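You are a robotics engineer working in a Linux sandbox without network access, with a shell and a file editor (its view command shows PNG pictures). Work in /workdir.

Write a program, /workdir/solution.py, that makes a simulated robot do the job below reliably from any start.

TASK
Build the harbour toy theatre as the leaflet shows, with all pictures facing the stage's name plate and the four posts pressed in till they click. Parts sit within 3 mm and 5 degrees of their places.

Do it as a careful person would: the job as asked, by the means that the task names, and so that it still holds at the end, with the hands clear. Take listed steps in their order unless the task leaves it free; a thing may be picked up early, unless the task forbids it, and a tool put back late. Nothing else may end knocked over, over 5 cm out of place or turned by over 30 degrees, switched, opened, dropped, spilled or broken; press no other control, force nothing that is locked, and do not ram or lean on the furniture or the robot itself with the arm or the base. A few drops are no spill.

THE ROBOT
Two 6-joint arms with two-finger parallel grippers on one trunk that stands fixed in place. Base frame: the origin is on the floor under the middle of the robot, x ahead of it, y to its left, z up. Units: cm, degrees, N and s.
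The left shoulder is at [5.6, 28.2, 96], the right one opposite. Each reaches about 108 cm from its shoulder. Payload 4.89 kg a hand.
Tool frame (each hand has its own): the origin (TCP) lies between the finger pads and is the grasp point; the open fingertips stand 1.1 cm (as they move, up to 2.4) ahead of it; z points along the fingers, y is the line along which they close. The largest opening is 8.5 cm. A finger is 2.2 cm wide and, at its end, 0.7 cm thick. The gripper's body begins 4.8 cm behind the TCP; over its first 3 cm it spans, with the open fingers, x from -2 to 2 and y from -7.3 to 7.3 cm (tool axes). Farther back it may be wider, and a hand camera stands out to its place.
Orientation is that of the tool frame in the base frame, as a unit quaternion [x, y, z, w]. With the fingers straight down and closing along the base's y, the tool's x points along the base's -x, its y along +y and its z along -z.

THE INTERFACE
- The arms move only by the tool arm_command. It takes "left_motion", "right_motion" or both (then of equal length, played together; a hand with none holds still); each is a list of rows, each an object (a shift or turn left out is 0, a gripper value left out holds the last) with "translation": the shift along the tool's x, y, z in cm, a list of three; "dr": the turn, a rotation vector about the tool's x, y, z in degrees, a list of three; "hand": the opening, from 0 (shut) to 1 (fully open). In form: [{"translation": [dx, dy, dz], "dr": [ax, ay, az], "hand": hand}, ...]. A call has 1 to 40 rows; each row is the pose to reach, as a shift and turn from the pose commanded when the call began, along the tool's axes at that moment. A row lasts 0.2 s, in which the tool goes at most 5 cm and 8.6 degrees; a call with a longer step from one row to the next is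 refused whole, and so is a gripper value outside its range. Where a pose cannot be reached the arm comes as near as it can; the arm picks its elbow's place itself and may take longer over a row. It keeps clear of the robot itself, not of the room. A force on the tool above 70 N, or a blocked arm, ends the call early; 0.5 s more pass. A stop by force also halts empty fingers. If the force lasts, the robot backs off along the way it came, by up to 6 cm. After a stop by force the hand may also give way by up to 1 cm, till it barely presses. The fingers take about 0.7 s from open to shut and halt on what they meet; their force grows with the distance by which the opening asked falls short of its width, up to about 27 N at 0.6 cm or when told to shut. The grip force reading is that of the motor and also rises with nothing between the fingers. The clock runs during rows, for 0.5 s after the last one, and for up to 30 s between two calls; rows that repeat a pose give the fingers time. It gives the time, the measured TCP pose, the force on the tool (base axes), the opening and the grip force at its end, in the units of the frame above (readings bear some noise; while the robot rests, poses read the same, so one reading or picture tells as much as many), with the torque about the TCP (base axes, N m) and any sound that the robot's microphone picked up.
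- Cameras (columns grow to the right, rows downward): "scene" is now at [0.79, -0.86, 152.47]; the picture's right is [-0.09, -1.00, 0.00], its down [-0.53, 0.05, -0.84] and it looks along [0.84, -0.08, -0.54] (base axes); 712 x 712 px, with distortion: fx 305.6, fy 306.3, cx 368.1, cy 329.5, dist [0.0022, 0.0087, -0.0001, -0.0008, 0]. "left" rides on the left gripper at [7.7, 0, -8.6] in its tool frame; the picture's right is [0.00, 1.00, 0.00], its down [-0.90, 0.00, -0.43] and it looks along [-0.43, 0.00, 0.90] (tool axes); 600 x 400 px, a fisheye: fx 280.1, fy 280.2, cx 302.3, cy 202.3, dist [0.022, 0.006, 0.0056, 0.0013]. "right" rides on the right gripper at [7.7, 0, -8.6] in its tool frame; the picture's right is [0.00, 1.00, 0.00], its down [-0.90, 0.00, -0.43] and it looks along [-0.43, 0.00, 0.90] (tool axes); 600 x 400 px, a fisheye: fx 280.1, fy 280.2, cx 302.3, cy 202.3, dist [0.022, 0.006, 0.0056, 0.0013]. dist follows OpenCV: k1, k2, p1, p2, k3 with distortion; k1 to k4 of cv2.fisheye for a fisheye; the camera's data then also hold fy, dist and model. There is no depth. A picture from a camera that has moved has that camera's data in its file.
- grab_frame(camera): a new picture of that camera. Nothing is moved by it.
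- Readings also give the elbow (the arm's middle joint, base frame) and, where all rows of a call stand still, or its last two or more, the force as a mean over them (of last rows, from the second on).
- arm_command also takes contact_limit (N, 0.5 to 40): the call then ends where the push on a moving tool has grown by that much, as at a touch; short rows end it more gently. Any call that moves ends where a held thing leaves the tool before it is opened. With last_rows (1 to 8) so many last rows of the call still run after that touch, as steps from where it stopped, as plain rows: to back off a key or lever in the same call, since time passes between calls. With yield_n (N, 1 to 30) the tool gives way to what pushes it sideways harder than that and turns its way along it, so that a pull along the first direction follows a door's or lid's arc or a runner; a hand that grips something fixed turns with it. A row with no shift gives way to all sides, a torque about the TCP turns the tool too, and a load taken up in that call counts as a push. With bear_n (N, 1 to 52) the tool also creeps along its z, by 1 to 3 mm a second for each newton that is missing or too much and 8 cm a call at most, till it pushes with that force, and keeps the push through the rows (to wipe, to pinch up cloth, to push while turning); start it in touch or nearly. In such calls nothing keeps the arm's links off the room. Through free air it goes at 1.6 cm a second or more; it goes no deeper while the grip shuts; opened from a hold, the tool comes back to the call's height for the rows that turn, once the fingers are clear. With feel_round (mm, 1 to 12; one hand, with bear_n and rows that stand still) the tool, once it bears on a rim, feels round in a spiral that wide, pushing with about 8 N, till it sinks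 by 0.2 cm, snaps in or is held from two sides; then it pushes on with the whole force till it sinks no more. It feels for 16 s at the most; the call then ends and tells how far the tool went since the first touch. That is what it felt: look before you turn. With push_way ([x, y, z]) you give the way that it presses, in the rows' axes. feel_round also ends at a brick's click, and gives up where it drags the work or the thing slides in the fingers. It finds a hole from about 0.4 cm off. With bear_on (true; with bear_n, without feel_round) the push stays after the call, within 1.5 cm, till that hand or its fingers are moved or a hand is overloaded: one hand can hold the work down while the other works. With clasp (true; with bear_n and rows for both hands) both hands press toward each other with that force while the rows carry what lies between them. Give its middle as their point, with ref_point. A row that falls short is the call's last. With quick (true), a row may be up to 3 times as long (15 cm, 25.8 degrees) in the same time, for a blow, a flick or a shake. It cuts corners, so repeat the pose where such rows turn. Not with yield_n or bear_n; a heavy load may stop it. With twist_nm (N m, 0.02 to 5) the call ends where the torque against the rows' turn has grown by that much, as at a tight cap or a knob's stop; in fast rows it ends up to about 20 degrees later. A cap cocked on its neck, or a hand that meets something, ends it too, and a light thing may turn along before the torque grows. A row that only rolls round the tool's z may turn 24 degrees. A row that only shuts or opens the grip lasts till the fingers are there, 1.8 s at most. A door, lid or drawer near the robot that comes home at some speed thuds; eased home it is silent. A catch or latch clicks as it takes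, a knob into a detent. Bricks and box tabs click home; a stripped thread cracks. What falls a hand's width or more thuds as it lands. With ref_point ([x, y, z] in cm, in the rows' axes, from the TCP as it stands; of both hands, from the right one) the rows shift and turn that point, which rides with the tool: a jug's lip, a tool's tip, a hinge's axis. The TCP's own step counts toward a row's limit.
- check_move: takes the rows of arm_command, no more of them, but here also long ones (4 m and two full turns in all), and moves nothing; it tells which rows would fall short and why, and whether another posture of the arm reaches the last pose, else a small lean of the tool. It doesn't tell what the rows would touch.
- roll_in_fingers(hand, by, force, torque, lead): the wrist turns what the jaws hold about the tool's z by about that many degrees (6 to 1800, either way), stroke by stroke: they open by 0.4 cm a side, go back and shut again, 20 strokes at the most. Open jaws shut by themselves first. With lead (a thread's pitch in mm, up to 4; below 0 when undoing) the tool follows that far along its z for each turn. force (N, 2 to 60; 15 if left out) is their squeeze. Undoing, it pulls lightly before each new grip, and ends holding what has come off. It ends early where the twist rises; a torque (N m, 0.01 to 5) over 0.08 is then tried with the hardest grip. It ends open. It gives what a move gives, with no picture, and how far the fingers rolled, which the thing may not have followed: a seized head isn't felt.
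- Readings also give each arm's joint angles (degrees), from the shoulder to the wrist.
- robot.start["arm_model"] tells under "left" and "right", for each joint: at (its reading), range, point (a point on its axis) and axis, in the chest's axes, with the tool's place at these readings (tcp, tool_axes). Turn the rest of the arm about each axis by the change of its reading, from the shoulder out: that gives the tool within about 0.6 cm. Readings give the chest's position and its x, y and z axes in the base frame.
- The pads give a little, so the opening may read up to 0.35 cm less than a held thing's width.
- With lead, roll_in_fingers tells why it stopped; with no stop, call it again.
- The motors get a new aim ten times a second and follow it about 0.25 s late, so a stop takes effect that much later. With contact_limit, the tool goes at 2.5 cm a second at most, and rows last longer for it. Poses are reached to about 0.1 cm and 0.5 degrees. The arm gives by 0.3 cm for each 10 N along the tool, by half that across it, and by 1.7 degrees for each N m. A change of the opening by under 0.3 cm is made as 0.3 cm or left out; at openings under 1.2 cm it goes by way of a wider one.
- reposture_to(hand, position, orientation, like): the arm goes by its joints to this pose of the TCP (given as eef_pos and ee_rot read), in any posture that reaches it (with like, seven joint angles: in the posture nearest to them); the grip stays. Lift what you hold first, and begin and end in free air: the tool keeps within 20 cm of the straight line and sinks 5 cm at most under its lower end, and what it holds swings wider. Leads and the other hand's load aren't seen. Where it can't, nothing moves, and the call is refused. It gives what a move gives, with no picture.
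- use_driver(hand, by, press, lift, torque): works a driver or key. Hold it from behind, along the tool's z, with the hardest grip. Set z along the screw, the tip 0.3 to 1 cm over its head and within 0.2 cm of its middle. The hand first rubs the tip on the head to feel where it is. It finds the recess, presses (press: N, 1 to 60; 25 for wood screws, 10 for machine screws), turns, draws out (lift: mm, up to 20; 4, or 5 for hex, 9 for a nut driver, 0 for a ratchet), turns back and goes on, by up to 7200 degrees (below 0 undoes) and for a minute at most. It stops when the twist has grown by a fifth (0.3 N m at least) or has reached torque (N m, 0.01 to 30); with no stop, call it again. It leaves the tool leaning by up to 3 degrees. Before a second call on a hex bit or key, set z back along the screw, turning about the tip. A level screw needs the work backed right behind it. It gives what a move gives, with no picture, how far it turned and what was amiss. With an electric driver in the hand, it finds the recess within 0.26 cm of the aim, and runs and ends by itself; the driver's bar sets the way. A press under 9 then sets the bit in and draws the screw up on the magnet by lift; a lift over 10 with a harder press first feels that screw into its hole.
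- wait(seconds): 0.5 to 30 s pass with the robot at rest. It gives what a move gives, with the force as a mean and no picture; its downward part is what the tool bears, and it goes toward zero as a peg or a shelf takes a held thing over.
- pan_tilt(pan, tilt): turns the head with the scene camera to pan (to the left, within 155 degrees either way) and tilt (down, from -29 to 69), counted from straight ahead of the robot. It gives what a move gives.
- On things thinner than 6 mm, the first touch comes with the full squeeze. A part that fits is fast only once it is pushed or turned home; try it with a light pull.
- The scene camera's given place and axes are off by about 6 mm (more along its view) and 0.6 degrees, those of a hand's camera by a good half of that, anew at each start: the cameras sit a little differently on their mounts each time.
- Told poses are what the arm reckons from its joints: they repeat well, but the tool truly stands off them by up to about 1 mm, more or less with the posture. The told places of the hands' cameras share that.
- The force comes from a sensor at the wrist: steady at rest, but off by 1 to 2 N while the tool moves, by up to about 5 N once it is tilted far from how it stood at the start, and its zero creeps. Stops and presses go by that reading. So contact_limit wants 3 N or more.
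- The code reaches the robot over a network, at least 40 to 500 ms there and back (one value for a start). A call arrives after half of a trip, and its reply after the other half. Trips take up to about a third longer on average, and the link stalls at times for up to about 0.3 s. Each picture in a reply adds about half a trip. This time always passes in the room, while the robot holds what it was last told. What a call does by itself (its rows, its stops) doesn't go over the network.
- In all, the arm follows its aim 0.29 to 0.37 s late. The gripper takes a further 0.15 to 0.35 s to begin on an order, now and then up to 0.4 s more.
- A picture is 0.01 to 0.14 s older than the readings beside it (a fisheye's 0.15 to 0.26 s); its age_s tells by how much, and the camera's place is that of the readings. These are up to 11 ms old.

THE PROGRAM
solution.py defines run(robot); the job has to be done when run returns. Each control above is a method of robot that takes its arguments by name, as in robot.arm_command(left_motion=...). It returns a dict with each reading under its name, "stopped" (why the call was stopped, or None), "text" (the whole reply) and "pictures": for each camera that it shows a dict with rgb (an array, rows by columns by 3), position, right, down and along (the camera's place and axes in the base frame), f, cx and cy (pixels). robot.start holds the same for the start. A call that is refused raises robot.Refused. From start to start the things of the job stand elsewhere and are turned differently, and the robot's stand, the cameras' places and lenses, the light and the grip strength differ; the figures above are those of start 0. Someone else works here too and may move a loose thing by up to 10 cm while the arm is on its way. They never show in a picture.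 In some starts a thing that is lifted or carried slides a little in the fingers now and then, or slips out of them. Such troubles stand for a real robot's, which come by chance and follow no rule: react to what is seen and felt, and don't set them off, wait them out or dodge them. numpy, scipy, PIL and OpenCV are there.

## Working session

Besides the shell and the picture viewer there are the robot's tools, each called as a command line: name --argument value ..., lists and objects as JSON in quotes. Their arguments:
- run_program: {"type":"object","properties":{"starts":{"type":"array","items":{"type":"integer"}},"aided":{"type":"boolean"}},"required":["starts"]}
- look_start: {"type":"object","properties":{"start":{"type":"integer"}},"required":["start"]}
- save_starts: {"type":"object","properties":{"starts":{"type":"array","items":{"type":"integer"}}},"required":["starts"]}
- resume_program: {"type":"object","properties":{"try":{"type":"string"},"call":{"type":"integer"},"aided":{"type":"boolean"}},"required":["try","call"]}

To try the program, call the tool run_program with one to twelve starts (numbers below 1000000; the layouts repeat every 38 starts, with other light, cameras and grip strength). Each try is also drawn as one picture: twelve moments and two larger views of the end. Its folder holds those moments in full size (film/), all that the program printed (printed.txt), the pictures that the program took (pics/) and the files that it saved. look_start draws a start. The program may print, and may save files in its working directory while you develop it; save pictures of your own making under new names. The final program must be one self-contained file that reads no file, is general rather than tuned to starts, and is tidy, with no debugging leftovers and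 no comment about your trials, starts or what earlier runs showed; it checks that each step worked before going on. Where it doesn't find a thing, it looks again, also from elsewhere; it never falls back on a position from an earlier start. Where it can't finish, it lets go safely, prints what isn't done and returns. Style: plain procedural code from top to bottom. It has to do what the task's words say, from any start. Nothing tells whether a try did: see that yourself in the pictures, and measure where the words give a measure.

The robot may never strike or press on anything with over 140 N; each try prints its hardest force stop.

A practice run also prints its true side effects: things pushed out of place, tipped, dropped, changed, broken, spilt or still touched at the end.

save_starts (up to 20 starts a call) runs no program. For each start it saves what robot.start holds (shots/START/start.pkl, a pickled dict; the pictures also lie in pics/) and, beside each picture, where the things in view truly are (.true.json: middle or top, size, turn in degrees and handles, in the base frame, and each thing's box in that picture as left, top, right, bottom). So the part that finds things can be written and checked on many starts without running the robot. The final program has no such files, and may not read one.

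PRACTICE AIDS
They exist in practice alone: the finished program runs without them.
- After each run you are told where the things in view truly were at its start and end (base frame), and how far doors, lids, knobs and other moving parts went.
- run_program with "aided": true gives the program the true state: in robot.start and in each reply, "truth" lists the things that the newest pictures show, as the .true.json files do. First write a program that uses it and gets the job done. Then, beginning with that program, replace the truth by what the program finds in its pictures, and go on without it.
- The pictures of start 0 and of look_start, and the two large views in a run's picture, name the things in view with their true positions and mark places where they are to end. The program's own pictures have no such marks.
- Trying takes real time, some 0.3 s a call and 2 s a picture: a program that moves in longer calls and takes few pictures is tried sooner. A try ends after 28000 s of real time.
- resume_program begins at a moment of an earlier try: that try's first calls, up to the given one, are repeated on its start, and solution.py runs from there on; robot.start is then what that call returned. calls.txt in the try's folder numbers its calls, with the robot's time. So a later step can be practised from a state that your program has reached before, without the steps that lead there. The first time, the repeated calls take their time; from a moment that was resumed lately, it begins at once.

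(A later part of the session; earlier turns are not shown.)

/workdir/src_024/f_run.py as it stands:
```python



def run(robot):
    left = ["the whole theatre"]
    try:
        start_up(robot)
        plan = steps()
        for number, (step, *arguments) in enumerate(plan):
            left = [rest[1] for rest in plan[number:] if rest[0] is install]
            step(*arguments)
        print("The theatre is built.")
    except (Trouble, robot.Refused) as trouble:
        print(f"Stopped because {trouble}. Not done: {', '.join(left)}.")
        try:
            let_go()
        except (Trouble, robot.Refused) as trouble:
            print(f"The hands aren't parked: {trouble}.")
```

```bash
cd /workdir && cat src/c_motion.py src/d_find.py
```

```text
# ---------------------------------------------------------------- motion

SIDES = {"left": 1, "right": -1}
OTHER = {"left": "right", "right": "left"}
CLEARANCE = 4.5
GIVE = 0.04

robot = None
readings, sounds = {}, []
hands = {side: {"pose": pose()} for side in SIDES}


class Trouble(Exception):
    """A step did not work."""


def note(reply):
    readings.update(reply)
    sounds.extend(line for line in reply.get("text", "").splitlines() if line.startswith("heard"))
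    for side in SIDES:
        tool = pose(*reply[side + "_eef_pos"])
        tool[:3, :3] = Rotation.from_quat(reply[side + "_ee_rot"]).as_matrix()
        put(hands[side], tool)
    return reply


def connect(the_robot):
    global robot
    robot = the_robot
    note(robot.start)


def tool_of(side):
    return hands[side]["pose"]


def look(name):
    grippers = [{**shape(gripper_faces(readings[side + "_width"]), 10), "pose": tool_of(side)} for side in SIDES]
    return make_view(name, robot.grab_frame(camera=name)["pictures"][name], grippers)


def fingers_down(point, yaw, lean=0.0):
    return pose(*point, yaw, 180 - lean)


def raised(where, height):
    return pose(z=height) @ where


def backed(tool, distance):
    return tool @ pose(z=-distance)


def at_height(where, z):
    return raised(where, z - where[2, 3])


def from_shoulder(side, point):
    return np.asarray(point) - (6.0, 42.0 * SIDES[side], 96.0)


def arm_bearing(side, tool):
    """The way that the arm's plane points; the wrist lies 24.2 behind the TCP and 13.4 beside that plane."""
    wrist = from_shoulder(side, tool[:3, 3] - 24.2 * tool[:3, 2])
    return bearing(wrist) + SIDES[side] * np.degrees(np.arcsin(13.4 / max(np.hypot(*wrist[:2]), 13.4)))


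def spare_reach(side, tool):
    """By how much the upper arm and forearm (81.7 together) are longer than this pose needs."""
    across = level(arm_bearing(side, tool) + 90)
    wrist = from_shoulder(side, tool[:3, 3] - 24.2 * tool[:3, 2])
    return 81.7 - np.linalg.norm(wrist + SIDES[side] * 13.4 * across - 10 * unit(np.cross(tool[:3, 2], across)))


def within_reach(side, tool, spare=1.0):
    """The pose, leaned outward about the TCP as far as the arm needs to get there."""
    axis = level(bearing(from_shoulder(side, tool[:3, 3])) - 90) @ tool[:3, :3]
    for lean in np.arange(0, 40, 0.5):
        leaned = tool @ offsets(np.r_[0, 0, 0, lean * axis])
        if spare_reach(side, leaned) > spare:
            return leaned
    raise Trouble(f"the {side} arm can't reach {tool[:3, 3].round()}")


def wrist_turn(side, tool):
    """How far the wrist is turned from the middle of its range at this pose."""
    return bearing(np.cross(level(arm_bearing(side, tool) + 90), tool[:3, 2]) @ tool[:3, :2])


def command(side, poses, opening=None, **options):
    """One arm command through these poses of the tool."""
    steps = [between(tool_of(side), where) for where in poses]
    rows = [{"translation": step[:3].tolist(), "dr": step[3:].tolist()} for step in steps]
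    if opening is not None:
        rows[0]["hand"] = opening / 8.5
    return note(robot.arm_command(**{side + "_motion": rows}, **options))


def glide(side, target, opening=None, pace=1.0, **options):
    """Eases the tool straight to a pose, turning it the way round that the wrist allows."""
    start = tool_of(side)
    shift = target[:3, 3] - start[:3, 3]
    tilt = Rotation.align_vectors(target[:3, 2] @ start[:3, :3], (0, 0, 1))[0].as_rotvec(degrees=True)
    way_round = sum(sign * (wrist_turn(side, where) + arm_bearing(side, where)) for sign, where in ((1, start), (-1, target)))
    turn = wrapped(between(start @ offsets(np.r_[0, 0, 0, tilt]), target)[5], way_round)

    def part_way(share):
        return pose(*share * shift) @ start @ offsets(np.r_[0, 0, 0, share * tilt]) @ pose(yaw=share * turn)

    count = int(max(np.linalg.norm(shift) / 3.0, np.hypot(turn, np.linalg.norm(tilt)) / 5.2) / pace) + 2
    if count > 32:
        glide(side, part_way(0.5), opening, pace, **options)
        return readings if readings["stopped"] else glide(side, target, opening, pace, **options)
    shares = (1 - np.cos(np.linspace(0, np.pi, count + 1)[1:])) / 2
    return command(side, [part_way(share) for share in shares] + [target] * 2, opening, **options)


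def move(side, target, opening=None, pace=1.0, **options):
    """Goes through free air, leaning the tool where the arm is too short, and checks that it got there."""
    target = within_reach(side, target, 0.3)
    glide(side, target, opening, pace, **options)
    if readings["stopped"] or np.linalg.norm(between(tool_of(side), target)[:3]) > 1.0:
        raise Trouble(f"the {side} arm fell short of {target[:3, 3].round()}: {readings['stopped']}")


def clear_z():
    """The height at which an empty hand passes over everything."""
    resting = [thing for thing in scene if not any(thing["on"] is hand for hand in hands.values())]
    return max(heights(resting).max() + 4, TABLE_Z + 23)


def travel(side, target, opening=None):
    """Goes up to a clear height, across, and down to a pose."""
    z = clear_z()
    if tool_of(side)[2, 3] < z - 0.5:
        move(side, at_height(tool_of(side), z))
    move(side, at_height(target, max(z, target[2, 3])), opening)
    if target[2, 3] < z - 0.5:
        move(side, target)


def set_opening(side, opening):
    return command(side, [tool_of(side)] * 4, opening)


def park(side):
    rest = fingers_down((42, 56 * SIDES[side], TABLE_Z + 31), 0)
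    if np.abs(between(tool_of(side), rest)).max() > 2:
        travel(side, rest, 8.5)


def aimed(point, yaw, distance, lean=0.0, roll=0.0, ahead=12.0):
    """The tool's pose from which its camera sees a point at that distance, that many degrees off the fingers' way."""
    tool = pose(yaw=yaw, roll=roll) @ pose(pitch=180 - lean)
    sight = np.array([-np.sin(np.radians(ahead)), 0, np.cos(np.radians(ahead))])
    tool[:3, 3] = point - tool[:3, :3] @ (CAMERA_IN_TOOL + distance * sight)
    return tool


# ---------------------------------------------------------------- finding things

ON_TABLE = (1.0, 1.0, 0.15, 0.15, 0.15, 3.0)
FALLEN = (1.0, 1.0, 1.0, 8.0, 8.0, 8.0)
OTHER_ARM = (0.15, 0.15, 0.15, 0.1, 0.1, 0.1)
LENS_SPREAD = np.array([0.35, 0.35, 0.35, 0.35, 0.35, 0.35, 0.6, 1.5, 1.5, 1.0])
CALIBRATION_WAYS = ((-85, 0, 0, 10), (-85, -20, 0, 25), (-60, 25, 0, 5), (0, 0, 30, 15), (0, 25, 0, 15),
                    (0, 0, -30, 15), (60, 25, 0, 5), (85, -20, 0, 25), (85, 0, 0, 10))

FLATS = {
    "low wave": (wave_faces(wavy(3.85, 0.55, 1.45, 5.6), (22, 100, 90), (0.35, 1.15, 1.95), (60, 120, 108)), (-4.2, 2.6)),
    "sailing boat": (boat_faces(), (-2.6, 8.4)),
    "high wave": (wave_faces(wavy(5.55, 0.6, 0.75, 7.0, 0.085), (25, 50, 125), (0.4, 1.2, 2.0, 2.8), (60, 80, 140)), (3.5, 2.6)),
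    "harbour houses": (houses_faces(), (2.0, 5.8)),
    "lighthouse hill": (lighthouse_faces(), (-5.7, 11.3)),
    "night sky": (flat_faces([(-8.5, 15.6), (8.5, 15.6)], (42, 33, 80), [(disc(4.25, 13.2, 1.3), (185, 165, 70))]), (0, 11.2)),
}
PACKING = ["high wave", "low wave", "harbour houses", "sailing boat", "lighthouse hill", "night sky"]


def named(name):
    return next(thing for thing in scene if thing["name"] == name)


def with_load(thing):
    return [thing] + load_of(thing)


def usual_hand(part):
    return "left" if part["kind"] == "flat" else "right"


def nearer_hand(point):
    return "left" if point[1] > 0 else "right"


def upright(where, z):
    return pose(*where[:2, 3], z, bearing(where[:, 0]))


def refit(views, group, spread, span, step, drifts=None):
    """Fits a group from its known pose and from a search's best guess; keeps the better fit and rates it (0 to 1)."""
    start, fits = group[0]["pose"], []
    for searching, reaches in ((False, (3, 2.5, 2)), (False, (6, 4, 2.5, 2)), (True, (6, 4, 2.5, 2))):
        copies = [dict(view) for view in views]
        put(group[0], start)
        if searching:
            search(copies, group, span, step)
        share = align(copies, [group], [spread], drifts, reaches=reaches)[0]
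        fits.append(((share + resemblance(copies, group)) / 2 - 0.01 * len(fits), group[0]["pose"], copies))
    rating, best, copies = best_of(fits)
    put(group[0], best)
    views[:] = copies
    return rating


def add_part(name, kind, faces, where, on, pinch, width):
    """Enters a part; it is held from above, with the fingertips at the pinch point."""
    grip = raised(fingers_down(pinch, 0), fingertips(width))
    add_thing(name, faces, on["pose"] @ where, on, kind=kind, usual=grip, thickness=width, base=on, views=[])


def lay_out_kit():
    """Enters the kit's things in the scene, at first guesses of their places."""
    add_thing("stage", stage_faces(), pose(82, -2, TABLE_Z + STAGE_HEIGHT), z=TABLE_Z + STAGE_HEIGHT)
    holder = add_thing("holder", holder_faces(), pose(86, 25, TABLE_Z, -90), z=TABLE_Z)
    for place, name in enumerate(PACKING):
        faces, (x, z) = FLATS[name]
        add_part(name, "flat", faces, pose(0, 3.5 * (place - 2.5), 0.6), holder, (x, 0, z), 0.4)
    tray = add_thing("tray", tray_faces(), pose(86, -33, TABLE_Z, -90), z=TABLE_Z)
    for n in range(4):
        add_part(f"post {n + 1}", "post", post_faces(), pose(6 * n - 9, -10, 0.4), tray, (0, 0, 11.9), 1.6)
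    for n in range(2):
        add_part(f"rail {n + 1}", "bar", bar_faces(15, HOLE_Y, NAVY), pose(4 * n - 2, 5 * n - 4.6, 0.4), tray, (0, 0, 0), 2.0)
    add_part("plain beam", "bar", bar_faces(25, HOLE_X, WOOD), pose(0, 5.4, 0.4), tray, (0, 0, 0), 2.0)
    add_part("sunburst beam", "bar", sunburst_faces(), pose(0, 10.4, 0.4), tray, (0, -0.65, 1.3), 0.4)


def viewpoint(side, point, distance, yaw=0.0, lean=0.0, roll=0.0, ahead=12.0):
    """A clear pose within reach from which a hand's camera sees a point, leaning and standing off more if need be."""
    yaw, z = yaw + bearing(from_shoulder(side, point)), clear_z()
    for more, farther in itertools.product(range(0, 40, 2), range(20)):
        tool = aimed(point, yaw, distance + farther, lean + more, roll, ahead)
        if tool[2, 3] > z and spare_reach(side, tool) > 0.5:
            return tool
    raise Trouble(f"the {side} hand can't look at {point.round()}")


def survey(thing):
    """Finds the stage, holder or tray on the table with the head's camera, trying it alone at several turns."""
    for side in SIDES:
        park(side)
    note(robot.pan_tilt(pan=0, tilt=42))
    view, start, fits = {**look("scene"), "only": with_load(thing)}, thing["pose"], []
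    for yaw in (0, 45, 90, 135) if thing["name"] == "stage" else (-25, 0, 25):
        put(thing, start @ pose(yaw=yaw))
        search([view], view["only"], (26, 26, 0, 0, 0, 22), 2.0)
        fits.append((search([view], view["only"], (2, 2, 0, 0, 0, 8), 1.5), thing["pose"]))
    put(thing, best_of(fits)[1])


def sight(views, base, drifts=None):
    """Finds the stage, holder or tray anew, in case it was moved; tells whether it showed well."""
    known = base["pose"]
    put(base, upright(known, base["z"]))
    group = [thing for thing in with_load(base) if base["name"] != "stage" or thing.get("kind") != "flat"]
    if refit(views, group, ON_TABLE, (12, 12, 0, 0, 0, 25), 1.2, drifts) > 0.4:
        return True
    put(base, known)
    return False


def overlook(side, base):
    """Looks down on the stage, holder or tray; where it doesn't show, from other places and after a new survey."""
    for number, (yaw, distance) in enumerate(((0, 32), (40, 40), (0, 36), (-40, 40))):
        if number == 2:
            survey(base)
        travel(side, viewpoint(side, base["pose"][:3, 3], distance, yaw, 8), 8.5)
        view = look(side)
        if sight([view], base):
            return view
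    raise Trouble(f"the {base['name']} isn't to be found")


def spot_part(view, part):
    """Finds what a part stands in, and the part, in a view from above; tells whether they showed well."""
    if part["on"] is not None and not sight([view], part["on"]):
        return False
    known, relit_view = part["pose"], {**view, "relit": True}
    if part["on"] is None:
        seen = refit(part["views"] + [relit_view], [part], np.array(FALLEN) / 4, (1, 1, 1, 0, 0, 0), 0.5) > 0.4
        settle(part)
    elif part["kind"] == "bar":
        seen = refit([relit_view], [part], (1, 1, 0.05, 0.1, 0.1, 3), (10, 3.5, 0, 0, 0, 25), 0.7) > 0.42
    else:
        seen = True
        if part["kind"] == "post":
            align([view], [[part]], [(0.1, 0.05, 0.03, 0.7, 0.7, 0.2)], reaches=(4, 2.5, 2))
    if not seen:
        put(part, known)
    return seen


def look_over(part):
    """Views of the whole way from a part's holder or tray to the stage, from a hand above it and from the head."""
    side = usual_hand(part)
    if "lookout" not in part:
        part["lookout"] = viewpoint(side, (part["base"]["pose"] + named("stage")["pose"])[:3, 3] / 2, 42, ahead=20)
    park(OTHER[side])
    travel(side, part["lookout"], 8.5)
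    return [look(side), look("scene")]


def look_round(point):
    """Three close views of a point from different sides, with the nearer hand."""
    side = nearer_hand(point)
    park(OTHER[side])
    views = []
    for lean, roll in ((5, -25), (28, 0), (5, 25)):
        travel(side, viewpoint(side, point, 28, 0, lean, roll, 5), 8.5)
        views.append({**look(side), "relit": True})
    return views


def changes_since(part):
    """What has changed on the table, in both lookout views, since before the part was taken."""
    after = look_over(part)
    for base in (named("stage"), part["base"]):
        sight(after[:1], base)
    return [changes(before, without(view, part), part) for before, view in zip(part["before"], after)]


def best_fit(part, pair, guesses):
    """Fits the part to its close views from each guess, then turned over; tells the best fit's merit, rating and pose."""
    def fit_from(guess):
        put(part, guess)
        rating = (refit(part["views"], [part], FALLEN, (3, 3, 2, 0, 0, 0), 0.7) + presence(part["views"], part)) / 2
        return rating + overlap(pair, part, part["pose"][None])[0] / 2, rating, part["pose"]

    fits, middle = [fit_from(guess) for guess in guesses], pose(*middle_of(part))
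    fits += [fit_from(turned) for turned in best_of(fits)[2] @ middle @ FLIPS @ np.linalg.inv(middle)]
    return best_of(fits)


def obstacles(part, radius=30.0):
    """Points on the other things near a part."""
    points = np.concatenate([carried(thing["pose"], surface(thing)) for thing in scene if thing is not part])
    return points[np.linalg.norm(points[:, :2] - carried(part["pose"], middle_of(part))[:2], axis=1) < radius]


def settle(part):
    """Chooses among a found part's like poses, and takes the measuring error out if it rests level."""
    where, middle = part["pose"], pose(*middle_of(part))
    if part["kind"] == "post":
        where = where @ pose(yaw=bearing(-where[1] if where[2, 2] > 0.9 else where[2]))
    elif part["thickness"] == 2.0 and where[2, 2] < 0:
        where = where @ pose(z=BAR_HEIGHT, roll=180)
    up = where[2, :3]
    square = np.eye(3)[np.abs(up).argmax()] * np.sign(up)
    levelled = where @ middle @ offsets(np.r_[0, 0, 0, np.degrees(np.cross(square, up))]) @ np.linalg.inv(middle)
    put(part, levelled if distance_moved(part, where, levelled) < 0.4 else where)
    own, others = carried(part["pose"], surface(part)), obstacles(part)
    lowest = own[:, 2].min()
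    beneath = (KDTree(own[:, :2]).query(others[:, :2])[0] < 0.4) & (others[:, 2] < lowest + 0.35)
    sunk = others[beneath, 2].max(initial=TABLE_Z) - lowest
    if sunk > -0.3:
        put(part, raised(part["pose"], sunk))


def find_again(part):
    """Finds a fallen or moved part by what has changed on the table and a close look; in doubt it looks elsewhere too."""
    known, pair, places, fits = [part["pose"], part["origin"]], changes_since(part), [], []
    for attempt in range(4):
        guesses = np.r_[known, likely_poses(pair, part, places)] if attempt < 2 else np.array(known[attempt - 2:][:1])
        guesses = guesses[np.argsort(-overlap(pair, part, guesses))]
        middles = [carried(guess, middle_of(part)) for guess in guesses]
        new = [n for n, middle in enumerate(middles) if all(np.linalg.norm(middle - place) > 8 for place in places)]
        if not new:
            continue
        places.append(middles[new[0]])
        put(part, guesses[new[0]])
        part["views"] = look_round(places[-1])
        if np.linalg.norm((places[-1] - part["base"]["pose"][:3, 3])[:2]) < 20:
            sight(list(part["views"]), part["base"])
        fits.append((*best_fit(part, pair, guesses), part["views"]))
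        if fits[-1][1] > 0.55:
            break
    _, rating, best, part["views"] = best_of(fits)
    if rating < 0.42:
        put(part, known[0])
        raise Trouble(f"the {part['name']} isn't to be found")
    put(part, best)
    settle(part)
    if distance_moved(part, part["origin"], part["pose"]) < 0.7:
        part["on"] = part["base"]


# ---------------------------------------------------------------- bringing things within reach

def table_edge(view, y):
    """How far ahead the table begins, from where its colour ends in a view."""
    xs = np.arange(55, 30, -0.2)
    points = np.array([[(x, y + aside, TABLE_Z) for x in xs] for aside in range(-4, 5, 2)])
    strip = np.median(tones(sample(view["image"], project(view, points))), 0)
    return xs[2:-2][np.argmax(np.linalg.norm((strip[4:] - strip[:-4]) * (1, 3, 3), axis=1) > 0.2)]


def footprint(thing):
    """Points round a thing's outline on the table."""
    points = carried(thing["pose"], thing["points"])
    return points[points[:, 2] < points[:, 2].min() + 0.3][::3, :2]


def gap_to(points, thing, shift=(0, 0)):
    """The least distance of points from a thing's outline on the table; below 0 where they lie inside it."""
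    local = (points - shift - thing["pose"][:2, 3]) @ thing["pose"][:2, :2]
    beyond = np.abs(local) - thing["points"].max(0)[:2]
    return (np.linalg.norm(beyond.clip(0), axis=-1) + beyond.max(-1).clip(None, 0)).min()


def slide(base, spot, height, goal):
    """Presses the left hand's open fingers on a spot of the stage or holder and slides it till its middle is at the goal."""
    park("right")
    for _ in range(4):
        point = carried(base["pose"], spot)
        point[2] = TABLE_Z + height + fingertips(8.5)
        yaw = bearing(from_shoulder("left", point) if base["name"] == "stage" else base["pose"][:, 1])
        tool = within_reach("left", raised(fingers_down(point, yaw), 4), 1.5)
        travel("left", tool, 8.5)
        before = base["pose"]
        if sight([look("left")], base) and np.abs(between(before, base["pose"])[:2]).max() < 1.5:
            break
        overlook("left", base)
    glide("left", raised(tool, -6), contact_limit=8)
    touch = tool_of("left")
    shift = np.r_[goal - base["pose"][:2, 3], 0]
    pressed = raised(touch, -0.7)
    count = int(np.linalg.norm(shift) / 1.5) + 2
    command("left", [pressed] + [pose(*shift * (n + 1) / count) @ pressed for n in range(count)])
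    put(base, pose(*(tool_of("left") - touch)[:2, 3]) @ base["pose"])
    glide("left", raised(tool_of("left"), 5))
    overlook("left", base)


def work_spot(stage):
    """A place near the robot to which the stage can slide straight, clear of the holder and the tray."""
    holder, tray, outline = named("holder"), named("tray"), footprint(stage)
    spots = []
    for goal in itertools.product(np.arange(57.0, 68), np.arange(-14.0, 11)):
        shift = goal - stage["pose"][:2, 3]
        on_way = min(gap_to(outline + shift * np.linspace(0.15, 1, 10)[:, None, None], thing) for thing in (holder, tray))
        at_end = min(gap_to(outline + shift, holder, holder_pull()), gap_to(outline + shift, tray))
        spots.append((np.hypot(goal[0] - 64, goal[1] + 3) + 6 * max(1 - on_way, 0) + 4 * max(3 - at_end, 0), goal))
    return np.array(min(spots)[1])


def holder_pull():
    """How far the holder has to come toward the left shoulder for the hand to reach its last flat."""
    holder = named("holder")
    point = carried(holder["pose"], (0, 8.75, 18.5))
    lack = 0.8 - spare_reach("left", fingers_down(point, 0))
    return max(lack, 0) * 1.05 * level(bearing(from_shoulder("left", point)) + 180)[:2]


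def pull_holder():
    holder = named("holder")
    for _ in range(3):
        pull = holder_pull()
        if np.linalg.norm(pull) < 0.3:
            return
        slide(holder, (0, -4, 0), 1.9, holder["pose"][:2, 3] + pull + 0.7 * unit(pull))


def return_holder(home):
    holder = named("holder")
    for _ in range(3):
        if np.linalg.norm(home - holder["pose"][:2, 3]) < 1.5:
            return
        slide(holder, (0, 0, 0), 1.9, home)


def fetch_stage():
    stage = named("stage")
    for _ in range(3):
        goal = work_spot(stage)
        away = stage["pose"][:2, 3] - goal
        if np.linalg.norm(away) < 2.5:
            return
        toward = -unit(np.r_[away, 0]) @ stage["pose"][:3, :3]
        slide(stage, 2.0 * toward, STAGE_HEIGHT, goal)
    raise Trouble("the stage doesn't slide within reach")


def calibrate(side):
    """Fits the hand camera's mount and lens to views of the stage from several ways."""
    stage = named("stage")
    for _ in range(3):
        overlook(side, stage)
        views = []
        for yaw, lean, roll, ahead in CALIBRATION_WAYS:
            tools = [aimed(stage["pose"][:3, 3], yaw - 20 * SIDES[side], away, lean, roll, ahead) for away in range(24, 60)]
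            move(side, next(tool for tool in tools if tool[2, 3] > clear_z() - 1))
            views.append(look(side))
        if align(views, [[stage]], [ON_TABLE], None, LENS_SPREAD, (10, 8, 6, 4, 2.5, 2))[0] > 0.8:
            return park(side)
        lenses[side][:] = 0
    raise Trouble(f"the {side} camera doesn't calibrate")


def calibrate_head():
    """Fits the head camera's mount and lens to the things that the hands have measured."""
    stage, view = named("stage"), look("scene")
    known = stage["pose"]
    search([view], [stage], (4, 4, 0, 0, 0, 0), 0.8)
    lenses["scene"][:3] += (known - stage["pose"])[:3, 3] @ view["told"][:3, :3]
    put(stage, known)
    groups = [with_load(named(name)) for name in ("stage", "holder", "tray")]
    align([view], groups, np.zeros((3, 6)), None, 2 * LENS_SPREAD, (4, 3, 2.5, 2))


def plate_contrast(view, stage):
    """By how much the middle of the stage's front is paler than the bare wood at its ends."""
    def yellowness(xs):
        points = carried(stage["pose"], [(x, -7.5, z) for x in xs for z in (-0.5, -0.65, -0.8)])
        return np.median(tones(sample(view["image"], project(view, points)[None])[0])[:, 2])

    ends, middle = np.arange(6.2, 8.2, 0.2), np.arange(0, 5.3, 0.2)
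    return np.mean([yellowness(sign * ends) - yellowness(sign * middle) for sign in (-1, 1)])


def find_name_plate():
    """Looks closely at the stage's near side, and turns its model so that the name plate is in front."""
    stage = named("stage")
    for _ in range(3):
        if stage["pose"][0, 1] < 0:
            put(stage, stage["pose"] @ pose(yaw=180))
        outward = np.clip(wrapped(bearing(-stage["pose"][:, 1]), 180), 115, 245)
        side, expected = "left" if outward < 180 else "right", stage["pose"]
        tool = fingers_down((0, 0, 0), outward - 180, 22)
        tool[:3, 3] = carried(expected, (0, -7.5, 10.5)) + 13 * level(outward) - tool[:3, :3] @ CAMERA_IN_TOOL
        park(OTHER[side])
        travel(side, tool, 8.5)
        view = look(side)
        if sight([view], stage) and distance_moved(stage, expected, stage["pose"]) < 3:
            if plate_contrast(view, stage) < 0.15:
                put(stage, stage["pose"] @ pose(yaw=180))
            return park(side)
        overlook(side, stage)
    raise Trouble("the name plate isn't to be seen")
```

```bash
cd /workdir && sed -n 1,300p src/e_parts.py
```

```text
# ---------------------------------------------------------------- choosing a grip

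def room(tool, points, opening, width, margin=0.0, between_fingers=False):
    """How much farther the gripper can come along its z before it meets any of the points."""
    x, y, z = ((points - tool[:3, 3]) @ tool[:3, :3]).T
    tip, aside, beyond = fingertips(width), np.abs(x) - margin, np.abs(y) - opening / 2 - margin
    finger = (beyond > -0.15) | (not between_fingers)
    zones = [finger & (aside < 1.25) & (beyond < 0.8), finger & (aside < 2.0) & (np.abs(y) < 7.4 + margin),
             np.hypot(x, y) < 4.2 + margin, np.hypot(x - 7, y) < 3.5 + margin, np.hypot(x, y) < 7]
    return (z - np.select(zones, [tip, tip - 3.3 - 0.72 * (beyond - 1.6).clip(0), -4.6, -7, -20], -99)).min()


def table_room(tool, opening, width):
    """The same for the table."""
    tip, half = fingertips(width), opening / 2
    corners = [(x * a, y * b, c) for a, b, c in ((1.1, half + 0.7, tip), (2, half + 3.4, tip - 4.7), (2, 7.3, -4.8))
               for x in (-1, 1) for y in (-1, 1)]
    return (carried(tool, corners + [(9.5, 0, -7.5)])[:, 2].min() - TABLE_Z) / -tool[2, 2]


def pinches(part):
    """Grips across a part's thin axes that point more or less down, with the fingertips just at it, and their widths."""
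    for roll, pitch in itertools.product((0,) if part["kind"] == "post" else (0, 90), range(0, 360, 15)):
        frame = pose(roll=roll) @ pose(pitch=pitch)
        local = surface(part) @ frame[:3, :3]
        if (part["pose"] @ frame)[2, 2] > -0.62:
            continue
        for x in np.arange(local[:, 0].min() + 1.0, local[:, 0].max() - 0.9, 0.8):
            band = local[np.abs(local[:, 0] - x) < 1.15]
            band = band[band[:, 2] < band[:, 2].min() + 3.0]
            low, high = band[:, 1].min(), band[:, 1].max()
            sides = [band[(np.abs(band[:, 1] - y) < 0.1 + 0.03 * (high - low)) & (np.abs(band[:, 0] - x) < 0.5), 2]
                     for y in (low, high)]
            if high - low < 7.8 and all(len(side) for side in sides):
                grip = frame @ pose(x, (low + high) / 2, max(side.min() for side in sides) - fingertips(high - low))
                yield from ((grip @ pose(yaw=yaw), high - low) for yaw in (0, 180))


def seat_for(side, part, grip):
    """The wrist's turn at the stage with this grip, and the one of the part's like seats that suits it."""
    turns = [abs(wrist_turn(side, named("stage")["pose"] @ seat @ grip)) for seat in part["seats"]]
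    best = 0 if part["kind"] == "post" and turns[0] < 155 else np.argmin(turns)
    return turns[best], part["seats"][best]


def usual_grips(side, part):
    """The grips with which this hand can place the part, the easiest first."""
    ways = [(seat_for(side, part, grip)[0], grip) for grip in (part["usual"], part["usual"] @ pose(yaw=180))]
    return [grip for turn, grip in sorted(ways, key=lambda way: way[0]) if turn < 158]


def free_spot(side):
    return np.array([59.0, named("stage")["pose"][1, 3] + 27 * SIDES[side], TABLE_Z + 30])


def handover(side, part, grip, width):
    """The other hand's grip and the part's pose for passing it on, with the hands meeting like a V; None if there is none."""
    giver, ways = carried(grip, surface(shape(gripper_faces(width + 1), 1.0))), []
    for other in usual_grips(OTHER[side], part):
        half = np.arccos(np.clip(grip[:3, 2] @ other[:3, 2], -1, 1)) / 2
        if 20 < np.degrees(half) < 62 and room(other, giver, part["thickness"] + 2.4, part["thickness"], 0.2) > 0.3:
            downs = [(0, -SIDES[hand] * np.sin(half), -np.cos(half)) for hand in (side, OTHER[side])]
            turn = Rotation.align_vectors(downs, [grip[:3, 2], other[:3, 2]])[0].as_rotvec(degrees=True)
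            for yaw in (0, -20, 20):
                where = pose(*free_spot(side), yaw) @ offsets(np.r_[0, 0, 0, turn]) @ pose(*-grip[:3, 3])
                strain = max(abs(wrist_turn(side, where @ grip)), abs(wrist_turn(OTHER[side], where @ other)), 130)
                ways += [(strain + abs(yaw) / 2, other, where)] * int(strain < 155)
    return min(ways, key=lambda way: way[0])[1:] if ways else None


def choose_grasp(part, random):
    """The best way to take a part as it lies: the hand, the grip, its width and the opening; None if there is none."""
    others, own, plans = obstacles(part), carried(part["pose"], surface(part)), []
    deep = min(part["points"][np.abs(part["points"][:, 0] - part["usual"][0, 3]) < 1.2, 2].max()
               - carried(part["usual"], (0, 0, fingertips(part["thickness"])))[2], 6)
    usual = [(backed(part["usual"] @ pose(yaw=yaw), deep), part["thickness"]) for yaw in (0, 180)]
    for number, (grip, width) in enumerate(usual + list(pinches(part))):
        tool, most = part["pose"] @ grip, deep if number < 2 else 3.0
        for opening in (min(width + 1.4, 8.5), width + 0.6) if tool[2, 2] < -0.62 else ():
            depth = min(most, table_room(tool, opening, width), room(tool, others, opening, width),
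                        room(tool, own, opening, width, 0, True))
            if depth > (0.6 * min(most, 3) if number < 2 else 0.25 if part["kind"] == "flat" and width > 1 else 0.6):
                lever = np.linalg.norm((middle_of(part) - grip[:3, 3]) @ grip[:3, :2])
                merit = min(depth, 2) - lever / 5 - width / 6 - 3 * tool[2, 2] + 0.7 * (opening - width)
                plans.append((merit + 10 * (number < 2) + random(), number < 2, backed(grip, -depth), width, opening))
                break
    last_resort = None
    for _, is_usual, grip, width, opening in sorted(plans, key=lambda plan: -plan[0]):
        tool = part["pose"] @ grip
        for side in sorted(SIDES, key=lambda side: -SIDES[side] * tool[1, 3]):
            if abs(wrist_turn(side, tool)) < 150 and spare_reach(side, tool) > (-6 if is_usual and deep > 2 else 0.3):
                if seat_for(side, part, grip)[0] < 158 if is_usual else handover(side, part, grip, width):
                    return side, grip, width, opening
                last_resort = last_resort or (side, grip, width, opening)
    return last_resort


# ---------------------------------------------------------------- taking parts

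EDGE_HEADING = 60.0


def check_hold(side, part):
    if abs(readings[side + "_width"] - part["width"]) > 0.25 + 0.05 * part["width"]:
        raise Trouble(f"the {part['name']} isn't in the fingers")


def standoff(part, grip):
    """How far back from a grip the fingertips are just clear of the part."""
    x, _, z = carried(np.linalg.inv(grip), surface(part)).T
    return fingertips(0) - z[np.abs(x) < 1.5].min()


def close_on(side, part, grip, width):
    """Shuts the fingers on a part, and notes how they hold it."""
    grip = backed(grip, -between(part["pose"] @ grip, tool_of(side))[2])
    advance = fingertips(width) - fingertips(readings[side + "_width"]) if readings["stopped"] else 0
    command(side, [backed(tool_of(side), advance)] * 6, 0)
    part["width"], part["grip"] = width, backed(grip, advance)
    check_hold(side, part)
    part["on"] = hands[side]
    put(part, tool_of(side) @ np.linalg.inv(part["grip"]))


def take(side, part, grip, width, opening):
    """Grips a part after a look from above and a last one from close by; tells whether it was still in place."""
    over, in_holder = standoff(part, grip), part["on"] is named("holder")
    tool = part["pose"] @ grip
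    park(OTHER[side])
    travel(side, backed(tool, np.clip((tool[2, 3] - clear_z() - 1) / tool[2, 2], over + 1.2, 28)), 3.0 if in_holder else opening)
    seen = False
    for close in (False, True):
        before = part["pose"]
        if close:
            move(side, backed(before @ grip, over + 1.2), contact_limit=10)
        seen |= spot_part(look(side), part)
        if np.linalg.norm(between(before @ grip, part["pose"] @ grip) / (1, 1, 1, 6, 6, 6)) > 1.0:
            return False
    if not seen:
        raise Trouble("it isn't where it was seen")
    tool = within_reach(side, part["pose"] @ grip, 0.3)
    move(side, backed(tool, over + 0.8))
    if in_holder:
        move(side, backed(tool, over - 0.8), contact_limit=8)
        set_opening(side, opening)
    glide(side, backed(tool, -0.8 * (over < 1.3)), contact_limit=5 if over < 1.3 else 8)
    if between(tool_of(side), tool)[2] > 0.5:
        raise Trouble(f"the fingers met something above the {part['name']}")
    close_on(side, part, grip, width)
    return True


def hindrance(part, shifts):
    """For each shift of a lying part, how much it would run into other things, and how much room it would end with."""
    own, others = carried(part["pose"], surface(part))[::3], obstacles(part, 45)
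    walls = KDTree(np.r_[others[others[:, 2] > own[:, 2].min() + 0.25, :2], [(0, 0)]])
    for shift in shifts:
        gaps = walls.query(own[:, :2] + np.linspace(0, 1, 12)[:, None, None] * shift[:2], distance_upper_bound=2.5)[0]
        crowded = (gaps < 0.45).mean(1)
        yield 100 * (crowded.max() - crowded[0]) + 3 * crowded[-1] - min(gaps[-1].min(), 2.5)


def drag(side, part, tool, opening, motions):
    """Presses the fingertips on a part from a pose that just touches it, and takes it along by level motions."""
    park(OTHER[side])
    travel(side, backed(tool, 2), opening)
    glide(side, backed(tool, -1.2), contact_limit=5)
    touch = tool_of(side)
    if abs(between(tool, touch)[2]) > 0.5:
        raise Trouble(f"the fingers don't feel the {part['name']} where it was seen")
    for motion in motions:
        glide(side, motion @ touch, pace=0.4, bear_n=9)
    put(part, motions[-1] @ part["pose"])
    glide(side, raised(tool_of(side), 5))


def nudge(part):
    """Draws a part that can't be gripped where it lies a little way toward free table."""
    own, others = carried(part["pose"], surface(part)), obstacles(part)
    middle = carried(part["pose"], middle_of(part))
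    side = nearer_hand(middle)
    shifts = np.array([length * level(angle) for length in (1.5, 4, 8) for angle in range(0, 360, 20)])
    costs = list(hindrance(part, shifts)) + 0.1 * np.linalg.norm((middle + shifts - free_spot(side))[:, :2], axis=1)
    lengthways = part["pose"][:, 2 if part["kind"] == "post" else 0]
    yaws = [wrapped(bearing(lengthways) + turn, bearing(from_shoulder(side, middle)), 180) for turn in (0, 90)]
    for point, yaw in itertools.product(sorted(own[::5], key=lambda point: np.linalg.norm((point - middle)[:2])), yaws):
        tool = within_reach(side, raised(fingers_down(point, yaw), 10))
        tool = backed(tool, -room(tool, own, 0, 0))
        if room(tool, others, 0, 0) > 0.3:
            return drag(side, part, tool, 0, [pose(*shifts[costs.argmin()])])
    raise Trouble("it lies where the fingers can't get at it")


def take_at_edge(part):
    """Takes a flat too wide to pinch by its faces, with the left hand held level; tells whether it did.

    Till a corner of it stands out over the table's near edge, it is only slid there; it turns best while it slides.
    """
    y = free_spot("left")[1] + 1
    spot = np.array([table_edge(part["before"][1], y) + 3, y, TABLE_Z + 0.2])
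    middle = carried(part["pose"], middle_of(part))
    shift = (spot - middle) * (1, 1, 0)
    turn = wrapped(EDGE_HEADING - bearing(part["pose"][:, 0]), 0, 180)
    if abs(shift[0]) < 1.2 and abs(shift[1]) < 3 and abs(turn) < 10:
        corner = middle + 7.9 * level(EDGE_HEADING - turn + 135)
        tool = backed(pose(*corner, 171, 0, 90), fingertips(part["thickness"]))
        park("right")
        travel("left", backed(tool, 5.5), 3.0)
        move("left", tool, contact_limit=8)
        close_on("left", part, np.linalg.solve(part["pose"], tool), part["thickness"])
        move("left", raised(tool_of("left"), 20))
        return True
    if np.linalg.norm(shift) > 8 and (abs(part["pose"][2, 1]) < 0.998 or next(hindrance(part, [shift])) > 0.5):
        nudge(part)
    else:
        stops = (pose(*spot + (5, 0, 0), 0.6 * turn), pose(*spot, turn))
        tool = raised(fingers_down(middle, -turn), 0.2 + fingertips(8.5))
        drag("left", part, tool, 8.5, [stop @ pose(*-middle[:2], -spot[2]) for stop in stops])
    return False


def floor_along(part, start, end):
    """The height at which a held part clears everything near its straight way between two points."""
    points, way = obstacles(part, 200), (end - start)[:2]
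    along = ((points[:, :2] - start[:2]) @ way / max(way @ way, 1e-6)).clip(0, 1)
    size = np.linalg.norm(part["points"] - part["grip"][:3, 3], axis=1).max()
    near = np.linalg.norm(points[:, :2] - start[:2] - along[:, None] * way, axis=1) < size + 1
    return points[near, 2].max(initial=TABLE_Z) + CLEARANCE


def rise(side, part, floor):
    """Raises the held part till it is no lower than that."""
    for _ in range(2):
        if heights([part]).min() < floor - 0.5:
            move(side, raised(tool_of(side), floor - heights([part]).min()))
    check_hold(side, part)


def lift(side, part, source):
    """Draws the held part out of where it stood; a flat leaves the holder over the low flats in front of it."""
    move(side, backed(tool_of(side), 2.0), pace=0.4)
    check_hold(side, part)
    if source is named("holder"):
        ahead = [other for other in load_of(source) if between(part["pose"], other["pose"])[1] < -1]
        rise(side, part, heights(ahead + [source]).max() + CLEARANCE)
        move(side, pose(*-12 * source["pose"][:3, 1]) @ tool_of(side))


def to_free_spot(side, part):
    spot = free_spot(side)
    rise(side, part, floor_along(part, tool_of(side)[:3, 3], spot))
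    move(side, pose(*(spot - tool_of(side)[:3, 3])[:2], max(spot[2] - tool_of(side)[2, 3], 0)) @ tool_of(side))


def put_down(side, part):
    """Lays the held part on free table."""
    to_free_spot(side, part)
    lowest = min(heights([part]).min(), tool_of(side)[2, 3] - fingertips(0))
    move(side, raised(tool_of(side), TABLE_Z + CLEARANCE - lowest))
    glide(side, raised(tool_of(side), -CLEARANCE), contact_limit=4)
    set_opening(side, min(part["width"] + 1, 8.5))
    part["on"] = None
    move(side, backed(tool_of(side), standoff(part, part["grip"]) + 2))


def fit_in_hand(views, side, part):
    """Fits the held part to the views; it can only have slid and turned between the pads."""
    squared, axes = tool_of(side) @ np.linalg.inv(part["grip"]), np.abs(part["grip"][:3, 1]).round()
    free = np.r_[1 - axes, axes]
    spread = 0.03 + free * np.repeat((0.4, 3.0), 3)
    put(part, squared @ offsets(between(squared, part["pose"]) * free))
    if refit(views, [part], spread, free * np.r_[2.5 + 2.5 * np.abs(part["grip"][:3, 2]), 24, 24, 24], 0.45) < 0.33:
        raise Trouble(f"the {part['name']} isn't to be seen in the fingers")
    return spread


def hand_over(side, part, grip, where):
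    """Passes the held part to the other hand, which takes it with the given grip."""
    other, over, opening = OTHER[side], standoff(part, grip), part["width"] + 1.5
    to_free_spot(side, part)
    move(side, where @ part["grip"])
    travel(other, backed(part["pose"] @ grip, over + 12), part["thickness"] + 2.4)
    for distance in (6, 1.5):
        check_hold(side, part)
        fit_in_hand([look(side), look(other)], side, part)
        move(other, backed(part["pose"] @ grip, over + distance))
    fit_in_hand([look(side), look(other)], side, part)
    move(other, backed(part["pose"] @ grip, over + 0.8))
    move(other, part["pose"] @ grip, contact_limit=8)
    close_on(other, part, grip, part["thickness"])
    set_opening(side, min(opening, 8.5))
    move(side, backed(tool_of(side), 12))
    park(side)


def pick(part, random):
    """One go at picking a part up; tells the hand that has it, or None where the part has only been moved or seen anew."""
    source = part["on"]
    if source is not None and part["kind"] != "bar":
        side = usual_hand(part)
```

```bash
cd /workdir && sed -n 300,560p src/e_parts.py; cat src/f_run.py
```

```text
        side = usual_hand(part)
        grip = usual_grips(side, part)[0] if part["kind"] == "flat" else part["usual"]
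        plan = side, grip, part["thickness"], 1.5 if part["kind"] == "flat" else 3.5
    else:
        plan = choose_grasp(part, random)
    if plan is not None:
        if not take(plan[0], part, *plan[1:]):
            return None
        lift(plan[0], part, source)
        return plan[0]
    if part["name"] != "night sky":
        nudge(part)
    elif take_at_edge(part):
        return "left"
    part["views"] = []
    return None


def fetch(part, random):
    """Gets a part into a hand with its usual grip, and tells which hand that is."""
    for _ in range(8):
        if part["on"] is None and not part["views"]:
            find_again(part)
        side = pick(part, random)
        if side is None:
            continue
        grip = part["grip"]
        if grip[2, 2] < -0.999 and abs(grip[0, 3] - part["usual"][0, 3]) < 1e-3 and seat_for(side, part, grip)[0] < 158:
            return side
        passing = handover(side, part, grip, part["width"])
        if passing:
            hand_over(side, part, *passing)
            return OTHER[side]
        put_down(side, part)
        part["views"] = []
    raise Trouble("it can't be gripped")


# ---------------------------------------------------------------- placing parts

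ATTEMPTS = 6


def watch(side, point, facing):
    """Holds a hand's camera beside a point, as squarely to the facing as its side of the table allows."""
    def squareness(angle):
        cosine = np.cos(np.radians(angle - facing))
        return abs(cosine) + 0.1 * cosine - 0.002 * abs(abs(angle) - 115)

    angle = max(SIDES[side] * np.arange(70, 146, 5), key=squareness)
    tool = fingers_down((0, 0, 0), angle - 180, 45)
    tool[:3, 3] = np.r_[point[:2], max(clear_z() + 3, point[2] + 12)] + 30 * level(angle) - tool[:3, :3] @ CAMERA_IN_TOOL
    travel(side, tool, 8.5)


def measure(side, part):
    """Fits the stage and the held part to pictures from both hands."""
    check_hold(side, part)
    stage, views, drifts = named("stage"), [look(side), look(OTHER[side])], [np.zeros(6), OTHER_ARM]
    if not sight(views, stage, drifts):
        raise Trouble("the stage isn't where it was seen")
    align(views, [[stage], [part]], [ON_TABLE, fit_in_hand(views, side, part)], drifts, reaches=(3, 2))


def seat_of(part):
    return named("stage")["pose"] @ part["seat"]


def tool_for(side, part, height):
    """The tool's pose that holds the part that high over its seat."""
    return raised(seat_of(part), height) @ np.linalg.solve(part["pose"], tool_of(side))


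def off_seat(part):
    return between(seat_of(part), part["pose"])


def carry(side, part):
    """Brings the held part over its seat and the other hand's camera to watch it, following the stage if it has moved."""
    for _ in range(3):
        goal = seat_of(part)
        floor = floor_along(part, tool_of(side)[:3, 3], (goal @ part["grip"])[:3, 3])
        rise(side, part, floor)
        move(side, tool_for(side, part, floor - goal[2, 3]))
        lower = heights(with_load(named("stage"))).max() + CLEARANCE
        if lower < floor - 1:
            move(side, tool_for(side, part, lower - goal[2, 3]))
        watch(OTHER[side], (goal @ part["grip"])[:3, 3], bearing(-goal[:, 1]))
        measure(side, part)
        if distance_moved(part, at_height(seat_of(part), part["pose"][2, 3]), part["pose"]) < 1.5:
            return
        if distance_moved(part, goal, seat_of(part)) > 3:
            park(OTHER[side])
    raise Trouble(f"the {part['name']} doesn't get over its place")


def upward_force(side):
    return readings[side + "_mean force"][2]


def start_in(side, part):
    """Feeds the held part into the mouth of its seat, feeling about if it catches; tells whether it went in."""
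    move(side, tool_for(side, part, part["depth"] + 0.3))
    above, idle = pose(*(seat_of(part) - part["pose"])[:2, 3]) @ tool_of(side), np.array(readings[side + "_mean force"])
    command(side, [raised(above, -drop) for drop in (0, 0.2, 0.4, 0.55, 0.7, 0.8, 0.8, 0.8, 0.8)])
    if np.linalg.norm(readings[side + "_mean force"] - idle) > 2.5:
        pressed, axes = tool_of(side), named("stage")["pose"][:3, :2]
        path = [0.3 * min(n / 8, 1) * axes @ level(45 * n)[:2] for n in range(1, 17)] + [np.zeros(3)] * 3
        command(side, [pose(*shift) @ pressed for shift in path])
    return upward_force(side) - idle[2] < 6


def ease(side):
    """Takes back the push that the arm's give still holds."""
    for _ in range(3):
        if upward_force(side) > 4:
            command(side, [raised(tool_of(side), GIVE * upward_force(side))] * 4)


def clicked():
    return any("snap" in sound or "click" in sound for sound in sounds)


def is_seated(part):
    miss, ends = off_seat(part), np.abs(part["points"][:, 0]).max()
    return abs(miss[1]) < 0.3 and miss[2] + ends * np.radians(abs(miss[4])) < 0.6


def push_home(side, part):
    """Pushes the held part down into its seat; tells whether it is in."""
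    glide(side, raised(tool_of(side), -off_seat(part)[2] - 0.2), pace=0.2)
    if part["kind"] == "post":
        for _ in range(16):
            if not clicked() and upward_force(side) < 52:
                command(side, [raised(tool_of(side), -0.3)] * 5)
        ease(side)
        return clicked()
    ease(side)
    measure(side, part)
    return is_seated(part)


def place(side, part):
    """Sets the held part into its seat and lets go once it is in; a flat is let go narrowly, so that it stays upright."""
    sounds.clear()
    for _ in range(5):
        touched = glide(side, tool_for(side, part, part["depth"] + 0.8), contact_limit=8)["stopped"]
        measure(side, part)
        if not touched and start_in(side, part) and push_home(side, part):
            break
        glide(side, raised(tool_of(side), max(part["depth"] + 1.5 - off_seat(part)[2], 1.5)), pace=0.4)
        measure(side, part)
    else:
        raise Trouble(f"the {part['name']} doesn't go into its place")
    set_opening(side, part["width"] + 1.0)
    if part["kind"] == "flat":
        set_opening(side, part["width"] + 0.35)
    part["on"] = named("stage")
    put(part, seat_of(part))
    move(side, raised(tool_of(side), standoff(part, part["grip"]) + 2), pace=0.5)


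def let_go():
    """Takes the empty hands out of the way, then lays down what is still held; a lost part is left to be found again."""
    for side in sorted(SIDES, key=lambda side: len(load_of(hands[side]))):
        for part in load_of(hands[side]):
            try:
                check_hold(side, part)
                put_down(side, part)
            except (Trouble, robot.Refused):
                put(part, pose(*part["pose"][:2, 3], TABLE_Z))
            part["on"], part["views"] = None, []
        if tool_of(side)[2, 3] < clear_z() - 0.5:
            set_opening(side, min(readings[side + "_width"] + 1, 8.5))
            glide(side, within_reach(side, backed(tool_of(side), 4)))
        park(side)


def regroup(part, doubtful):
    """Frees the hands after a mishap, and checks that a part believed to be in its holder or tray still shows there."""
    let_go()
    part["views"] = []
    if part["on"] is not None and (doubtful or not spot_part(overlook(usual_hand(part), part["base"]), part)):
        part["on"] = None


def install(name, seats):
    """Takes a part and sets it into a seat; after a mishap it finds the part again and starts over."""
    part, stage, random = named(name), named("stage"), np.random.default_rng(0)
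    part["seats"] = seats
    part["depth"] = POST_LENGTH - PEG_LENGTH - seats[0][2, 3] if part["kind"] == "bar" else PEG_LENGTH
    part["before"] = look_over(part)
    sight(part["before"][:1], stage)
    spot_part(part["before"][0], part)
    part["origin"] = part["pose"]
    for attempt in range(ATTEMPTS):
        try:
            if attempt:
                regroup(part, attempt > 2)
            side = fetch(part, lambda: 0.2 * attempt * random.normal())
            part["seat"] = seat_for(side, part, part["grip"])[1]
            carry(side, part)
            return place(side, part)
        except (Trouble, robot.Refused) as trouble:
            print(f"Trouble with the {name}: {trouble}.")
            if part["on"] is stage:
                return let_go()
    raise Trouble(f"the {name} can't be set in its place")


def leans_of(flats):
    """By how many degrees each flat leans forward in its slot, as seen from above the stage's front."""
    stage, sky, leans = named("stage"), named("night sky"), []
    for _ in range(3):
        travel("left", backed(sky["pose"] @ pose(y=-17) @ usual_grips("left", sky)[0], 15), 8.5)
        views = [{**look("left"), "relit": True}]
        if sight(views, stage):
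            break
        overlook("left", stage)
    for flat in flats:
        seat = flat["pose"]
        refit(views, [flat], (0.05, 0.03, 0.02, 2, 0.05, 0.05), (0, 0, 0, 3.5, 0, 0), 0.15)
        leans.append(np.clip(between(seat, flat["pose"])[3], -3, 3))
        put(flat, seat)
    return leans


def tip(flat, lean, goal):
    """Closes the fingers loosely round the top of a flat in its slot, and takes it from one lean to another."""
    grip = usual_grips("left", flat)[0]
    grip = backed(grip, standoff(flat, grip) - 1.2)
    start, end = (flat["pose"] @ pose(y=-(grip[2, 3] - 1.2) * np.radians(angle)) @ grip for angle in (lean, goal))
    travel("left", backed(start, 2.5), flat["thickness"] + 1.0)
    if not glide("left", start, contact_limit=5)["stopped"]:
        set_opening("left", flat["thickness"] + 0.35)
        glide("left", end, pace=0.2)
    move("left", backed(tool_of("left"), 4), pace=0.5)


def straighten(names):
    """Stands those of the tall flats upright that lean; the last is tipped back if the one before it lacks room."""
    flats = [named(name) for name in names]
    park("right")
    for attempt in range(5):
        leans = leans_of(flats)
        if np.abs(leans).max() < 1.4:
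            break
        if leans[-2] < -1.4 < leans[-1]:
            tip(flats[-1], leans[-1], -2.5)
            leans[-1] = -3
        for flat, lean in zip(flats, leans):
            if abs(lean) > 1.4:
                tip(flat, lean, -np.sign(lean) * (0.5 + 0.2 * attempt))
    else:
        print("A flat may still lean in its slot.")
    park("left")
# ---------------------------------------------------------------- the job

def prepare():
    """Finds the kit, brings the stage within reach, calibrates the cameras and finds the stage's front."""
    for name in ("holder", "tray", "stage"):
        survey(named(name))
    view = overlook("right", named("tray"))
    for part in load_of(named("tray")):
        spot_part(view, part)
    park("right")
    overlook("left", named("holder"))
    overlook("left", named("stage"))
    fetch_stage()
    for side in SIDES:
        calibrate(side)
    find_name_plate()
    calibrate_head()


def set_flats():
    """Slots the flats in from front to back; the holder is drawn nearer where they are out of reach, and put back."""
    holder = named("holder")
    for slot, name in enumerate(FLATS):
        if name == "lighthouse hill":
            home = holder["pose"][:2, 3]
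            pull_holder()
        install(name, [pose(0, (slot - 2.5) * SLOT_PITCH, -SLOT_DEPTH)])
    return_holder(home)


def set_posts():
    """Presses the posts in, the far ones first."""
    stage, tray = named("stage")["pose"], named("tray")["pose"]
    holes = sorted(itertools.product((-HOLE_X, HOLE_X), (-HOLE_Y, HOLE_Y)),
                   key=lambda hole: -np.linalg.norm(carried(stage, (*hole, 0)) - tray[:3, 3]))
    for n, (x, y) in enumerate(holes):
        install(f"post {n + 1}", [pose(x, y, -PEG_LENGTH, yaw + 180 * (x > 0)) for yaw in (0, 180)])


def set_roof():
    """Lays the rails on the posts and the beams on the rails, seeing to the flats before each beam covers them."""
    for n, x in enumerate((-HOLE_X, HOLE_X)):
        install(f"rail {n + 1}", [pose(x, 0, POST_BODY, yaw) for yaw in (90, -90)])
    straighten(["sailing boat", "harbour houses", "lighthouse hill", "night sky"])
    install("sunburst beam", [pose(0, -HOLE_Y, POST_BODY + BAR_HEIGHT)])
    straighten(["lighthouse hill", "night sky"])
    install("plain beam", [pose(0, HOLE_Y, POST_BODY + BAR_HEIGHT, yaw) for yaw in (0, 180)])


def run(robot):
    connect(robot)
    lay_out_kit()
    try:
        prepare()
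        set_flats()
        set_posts()
        set_roof()
    except Exception as trouble:
        print(f"Stopped: {trouble}.")
    try:
        let_go()
    except (Trouble, robot.Refused) as trouble:
        print(f"The hands aren't parked: {trouble}.")
    missing = [thing["name"] for thing in scene if "kind" in thing and thing["on"] is not named("stage")]
    print(f"Not set in place: {', '.join(missing)}." if missing else "The theatre is built.")
```

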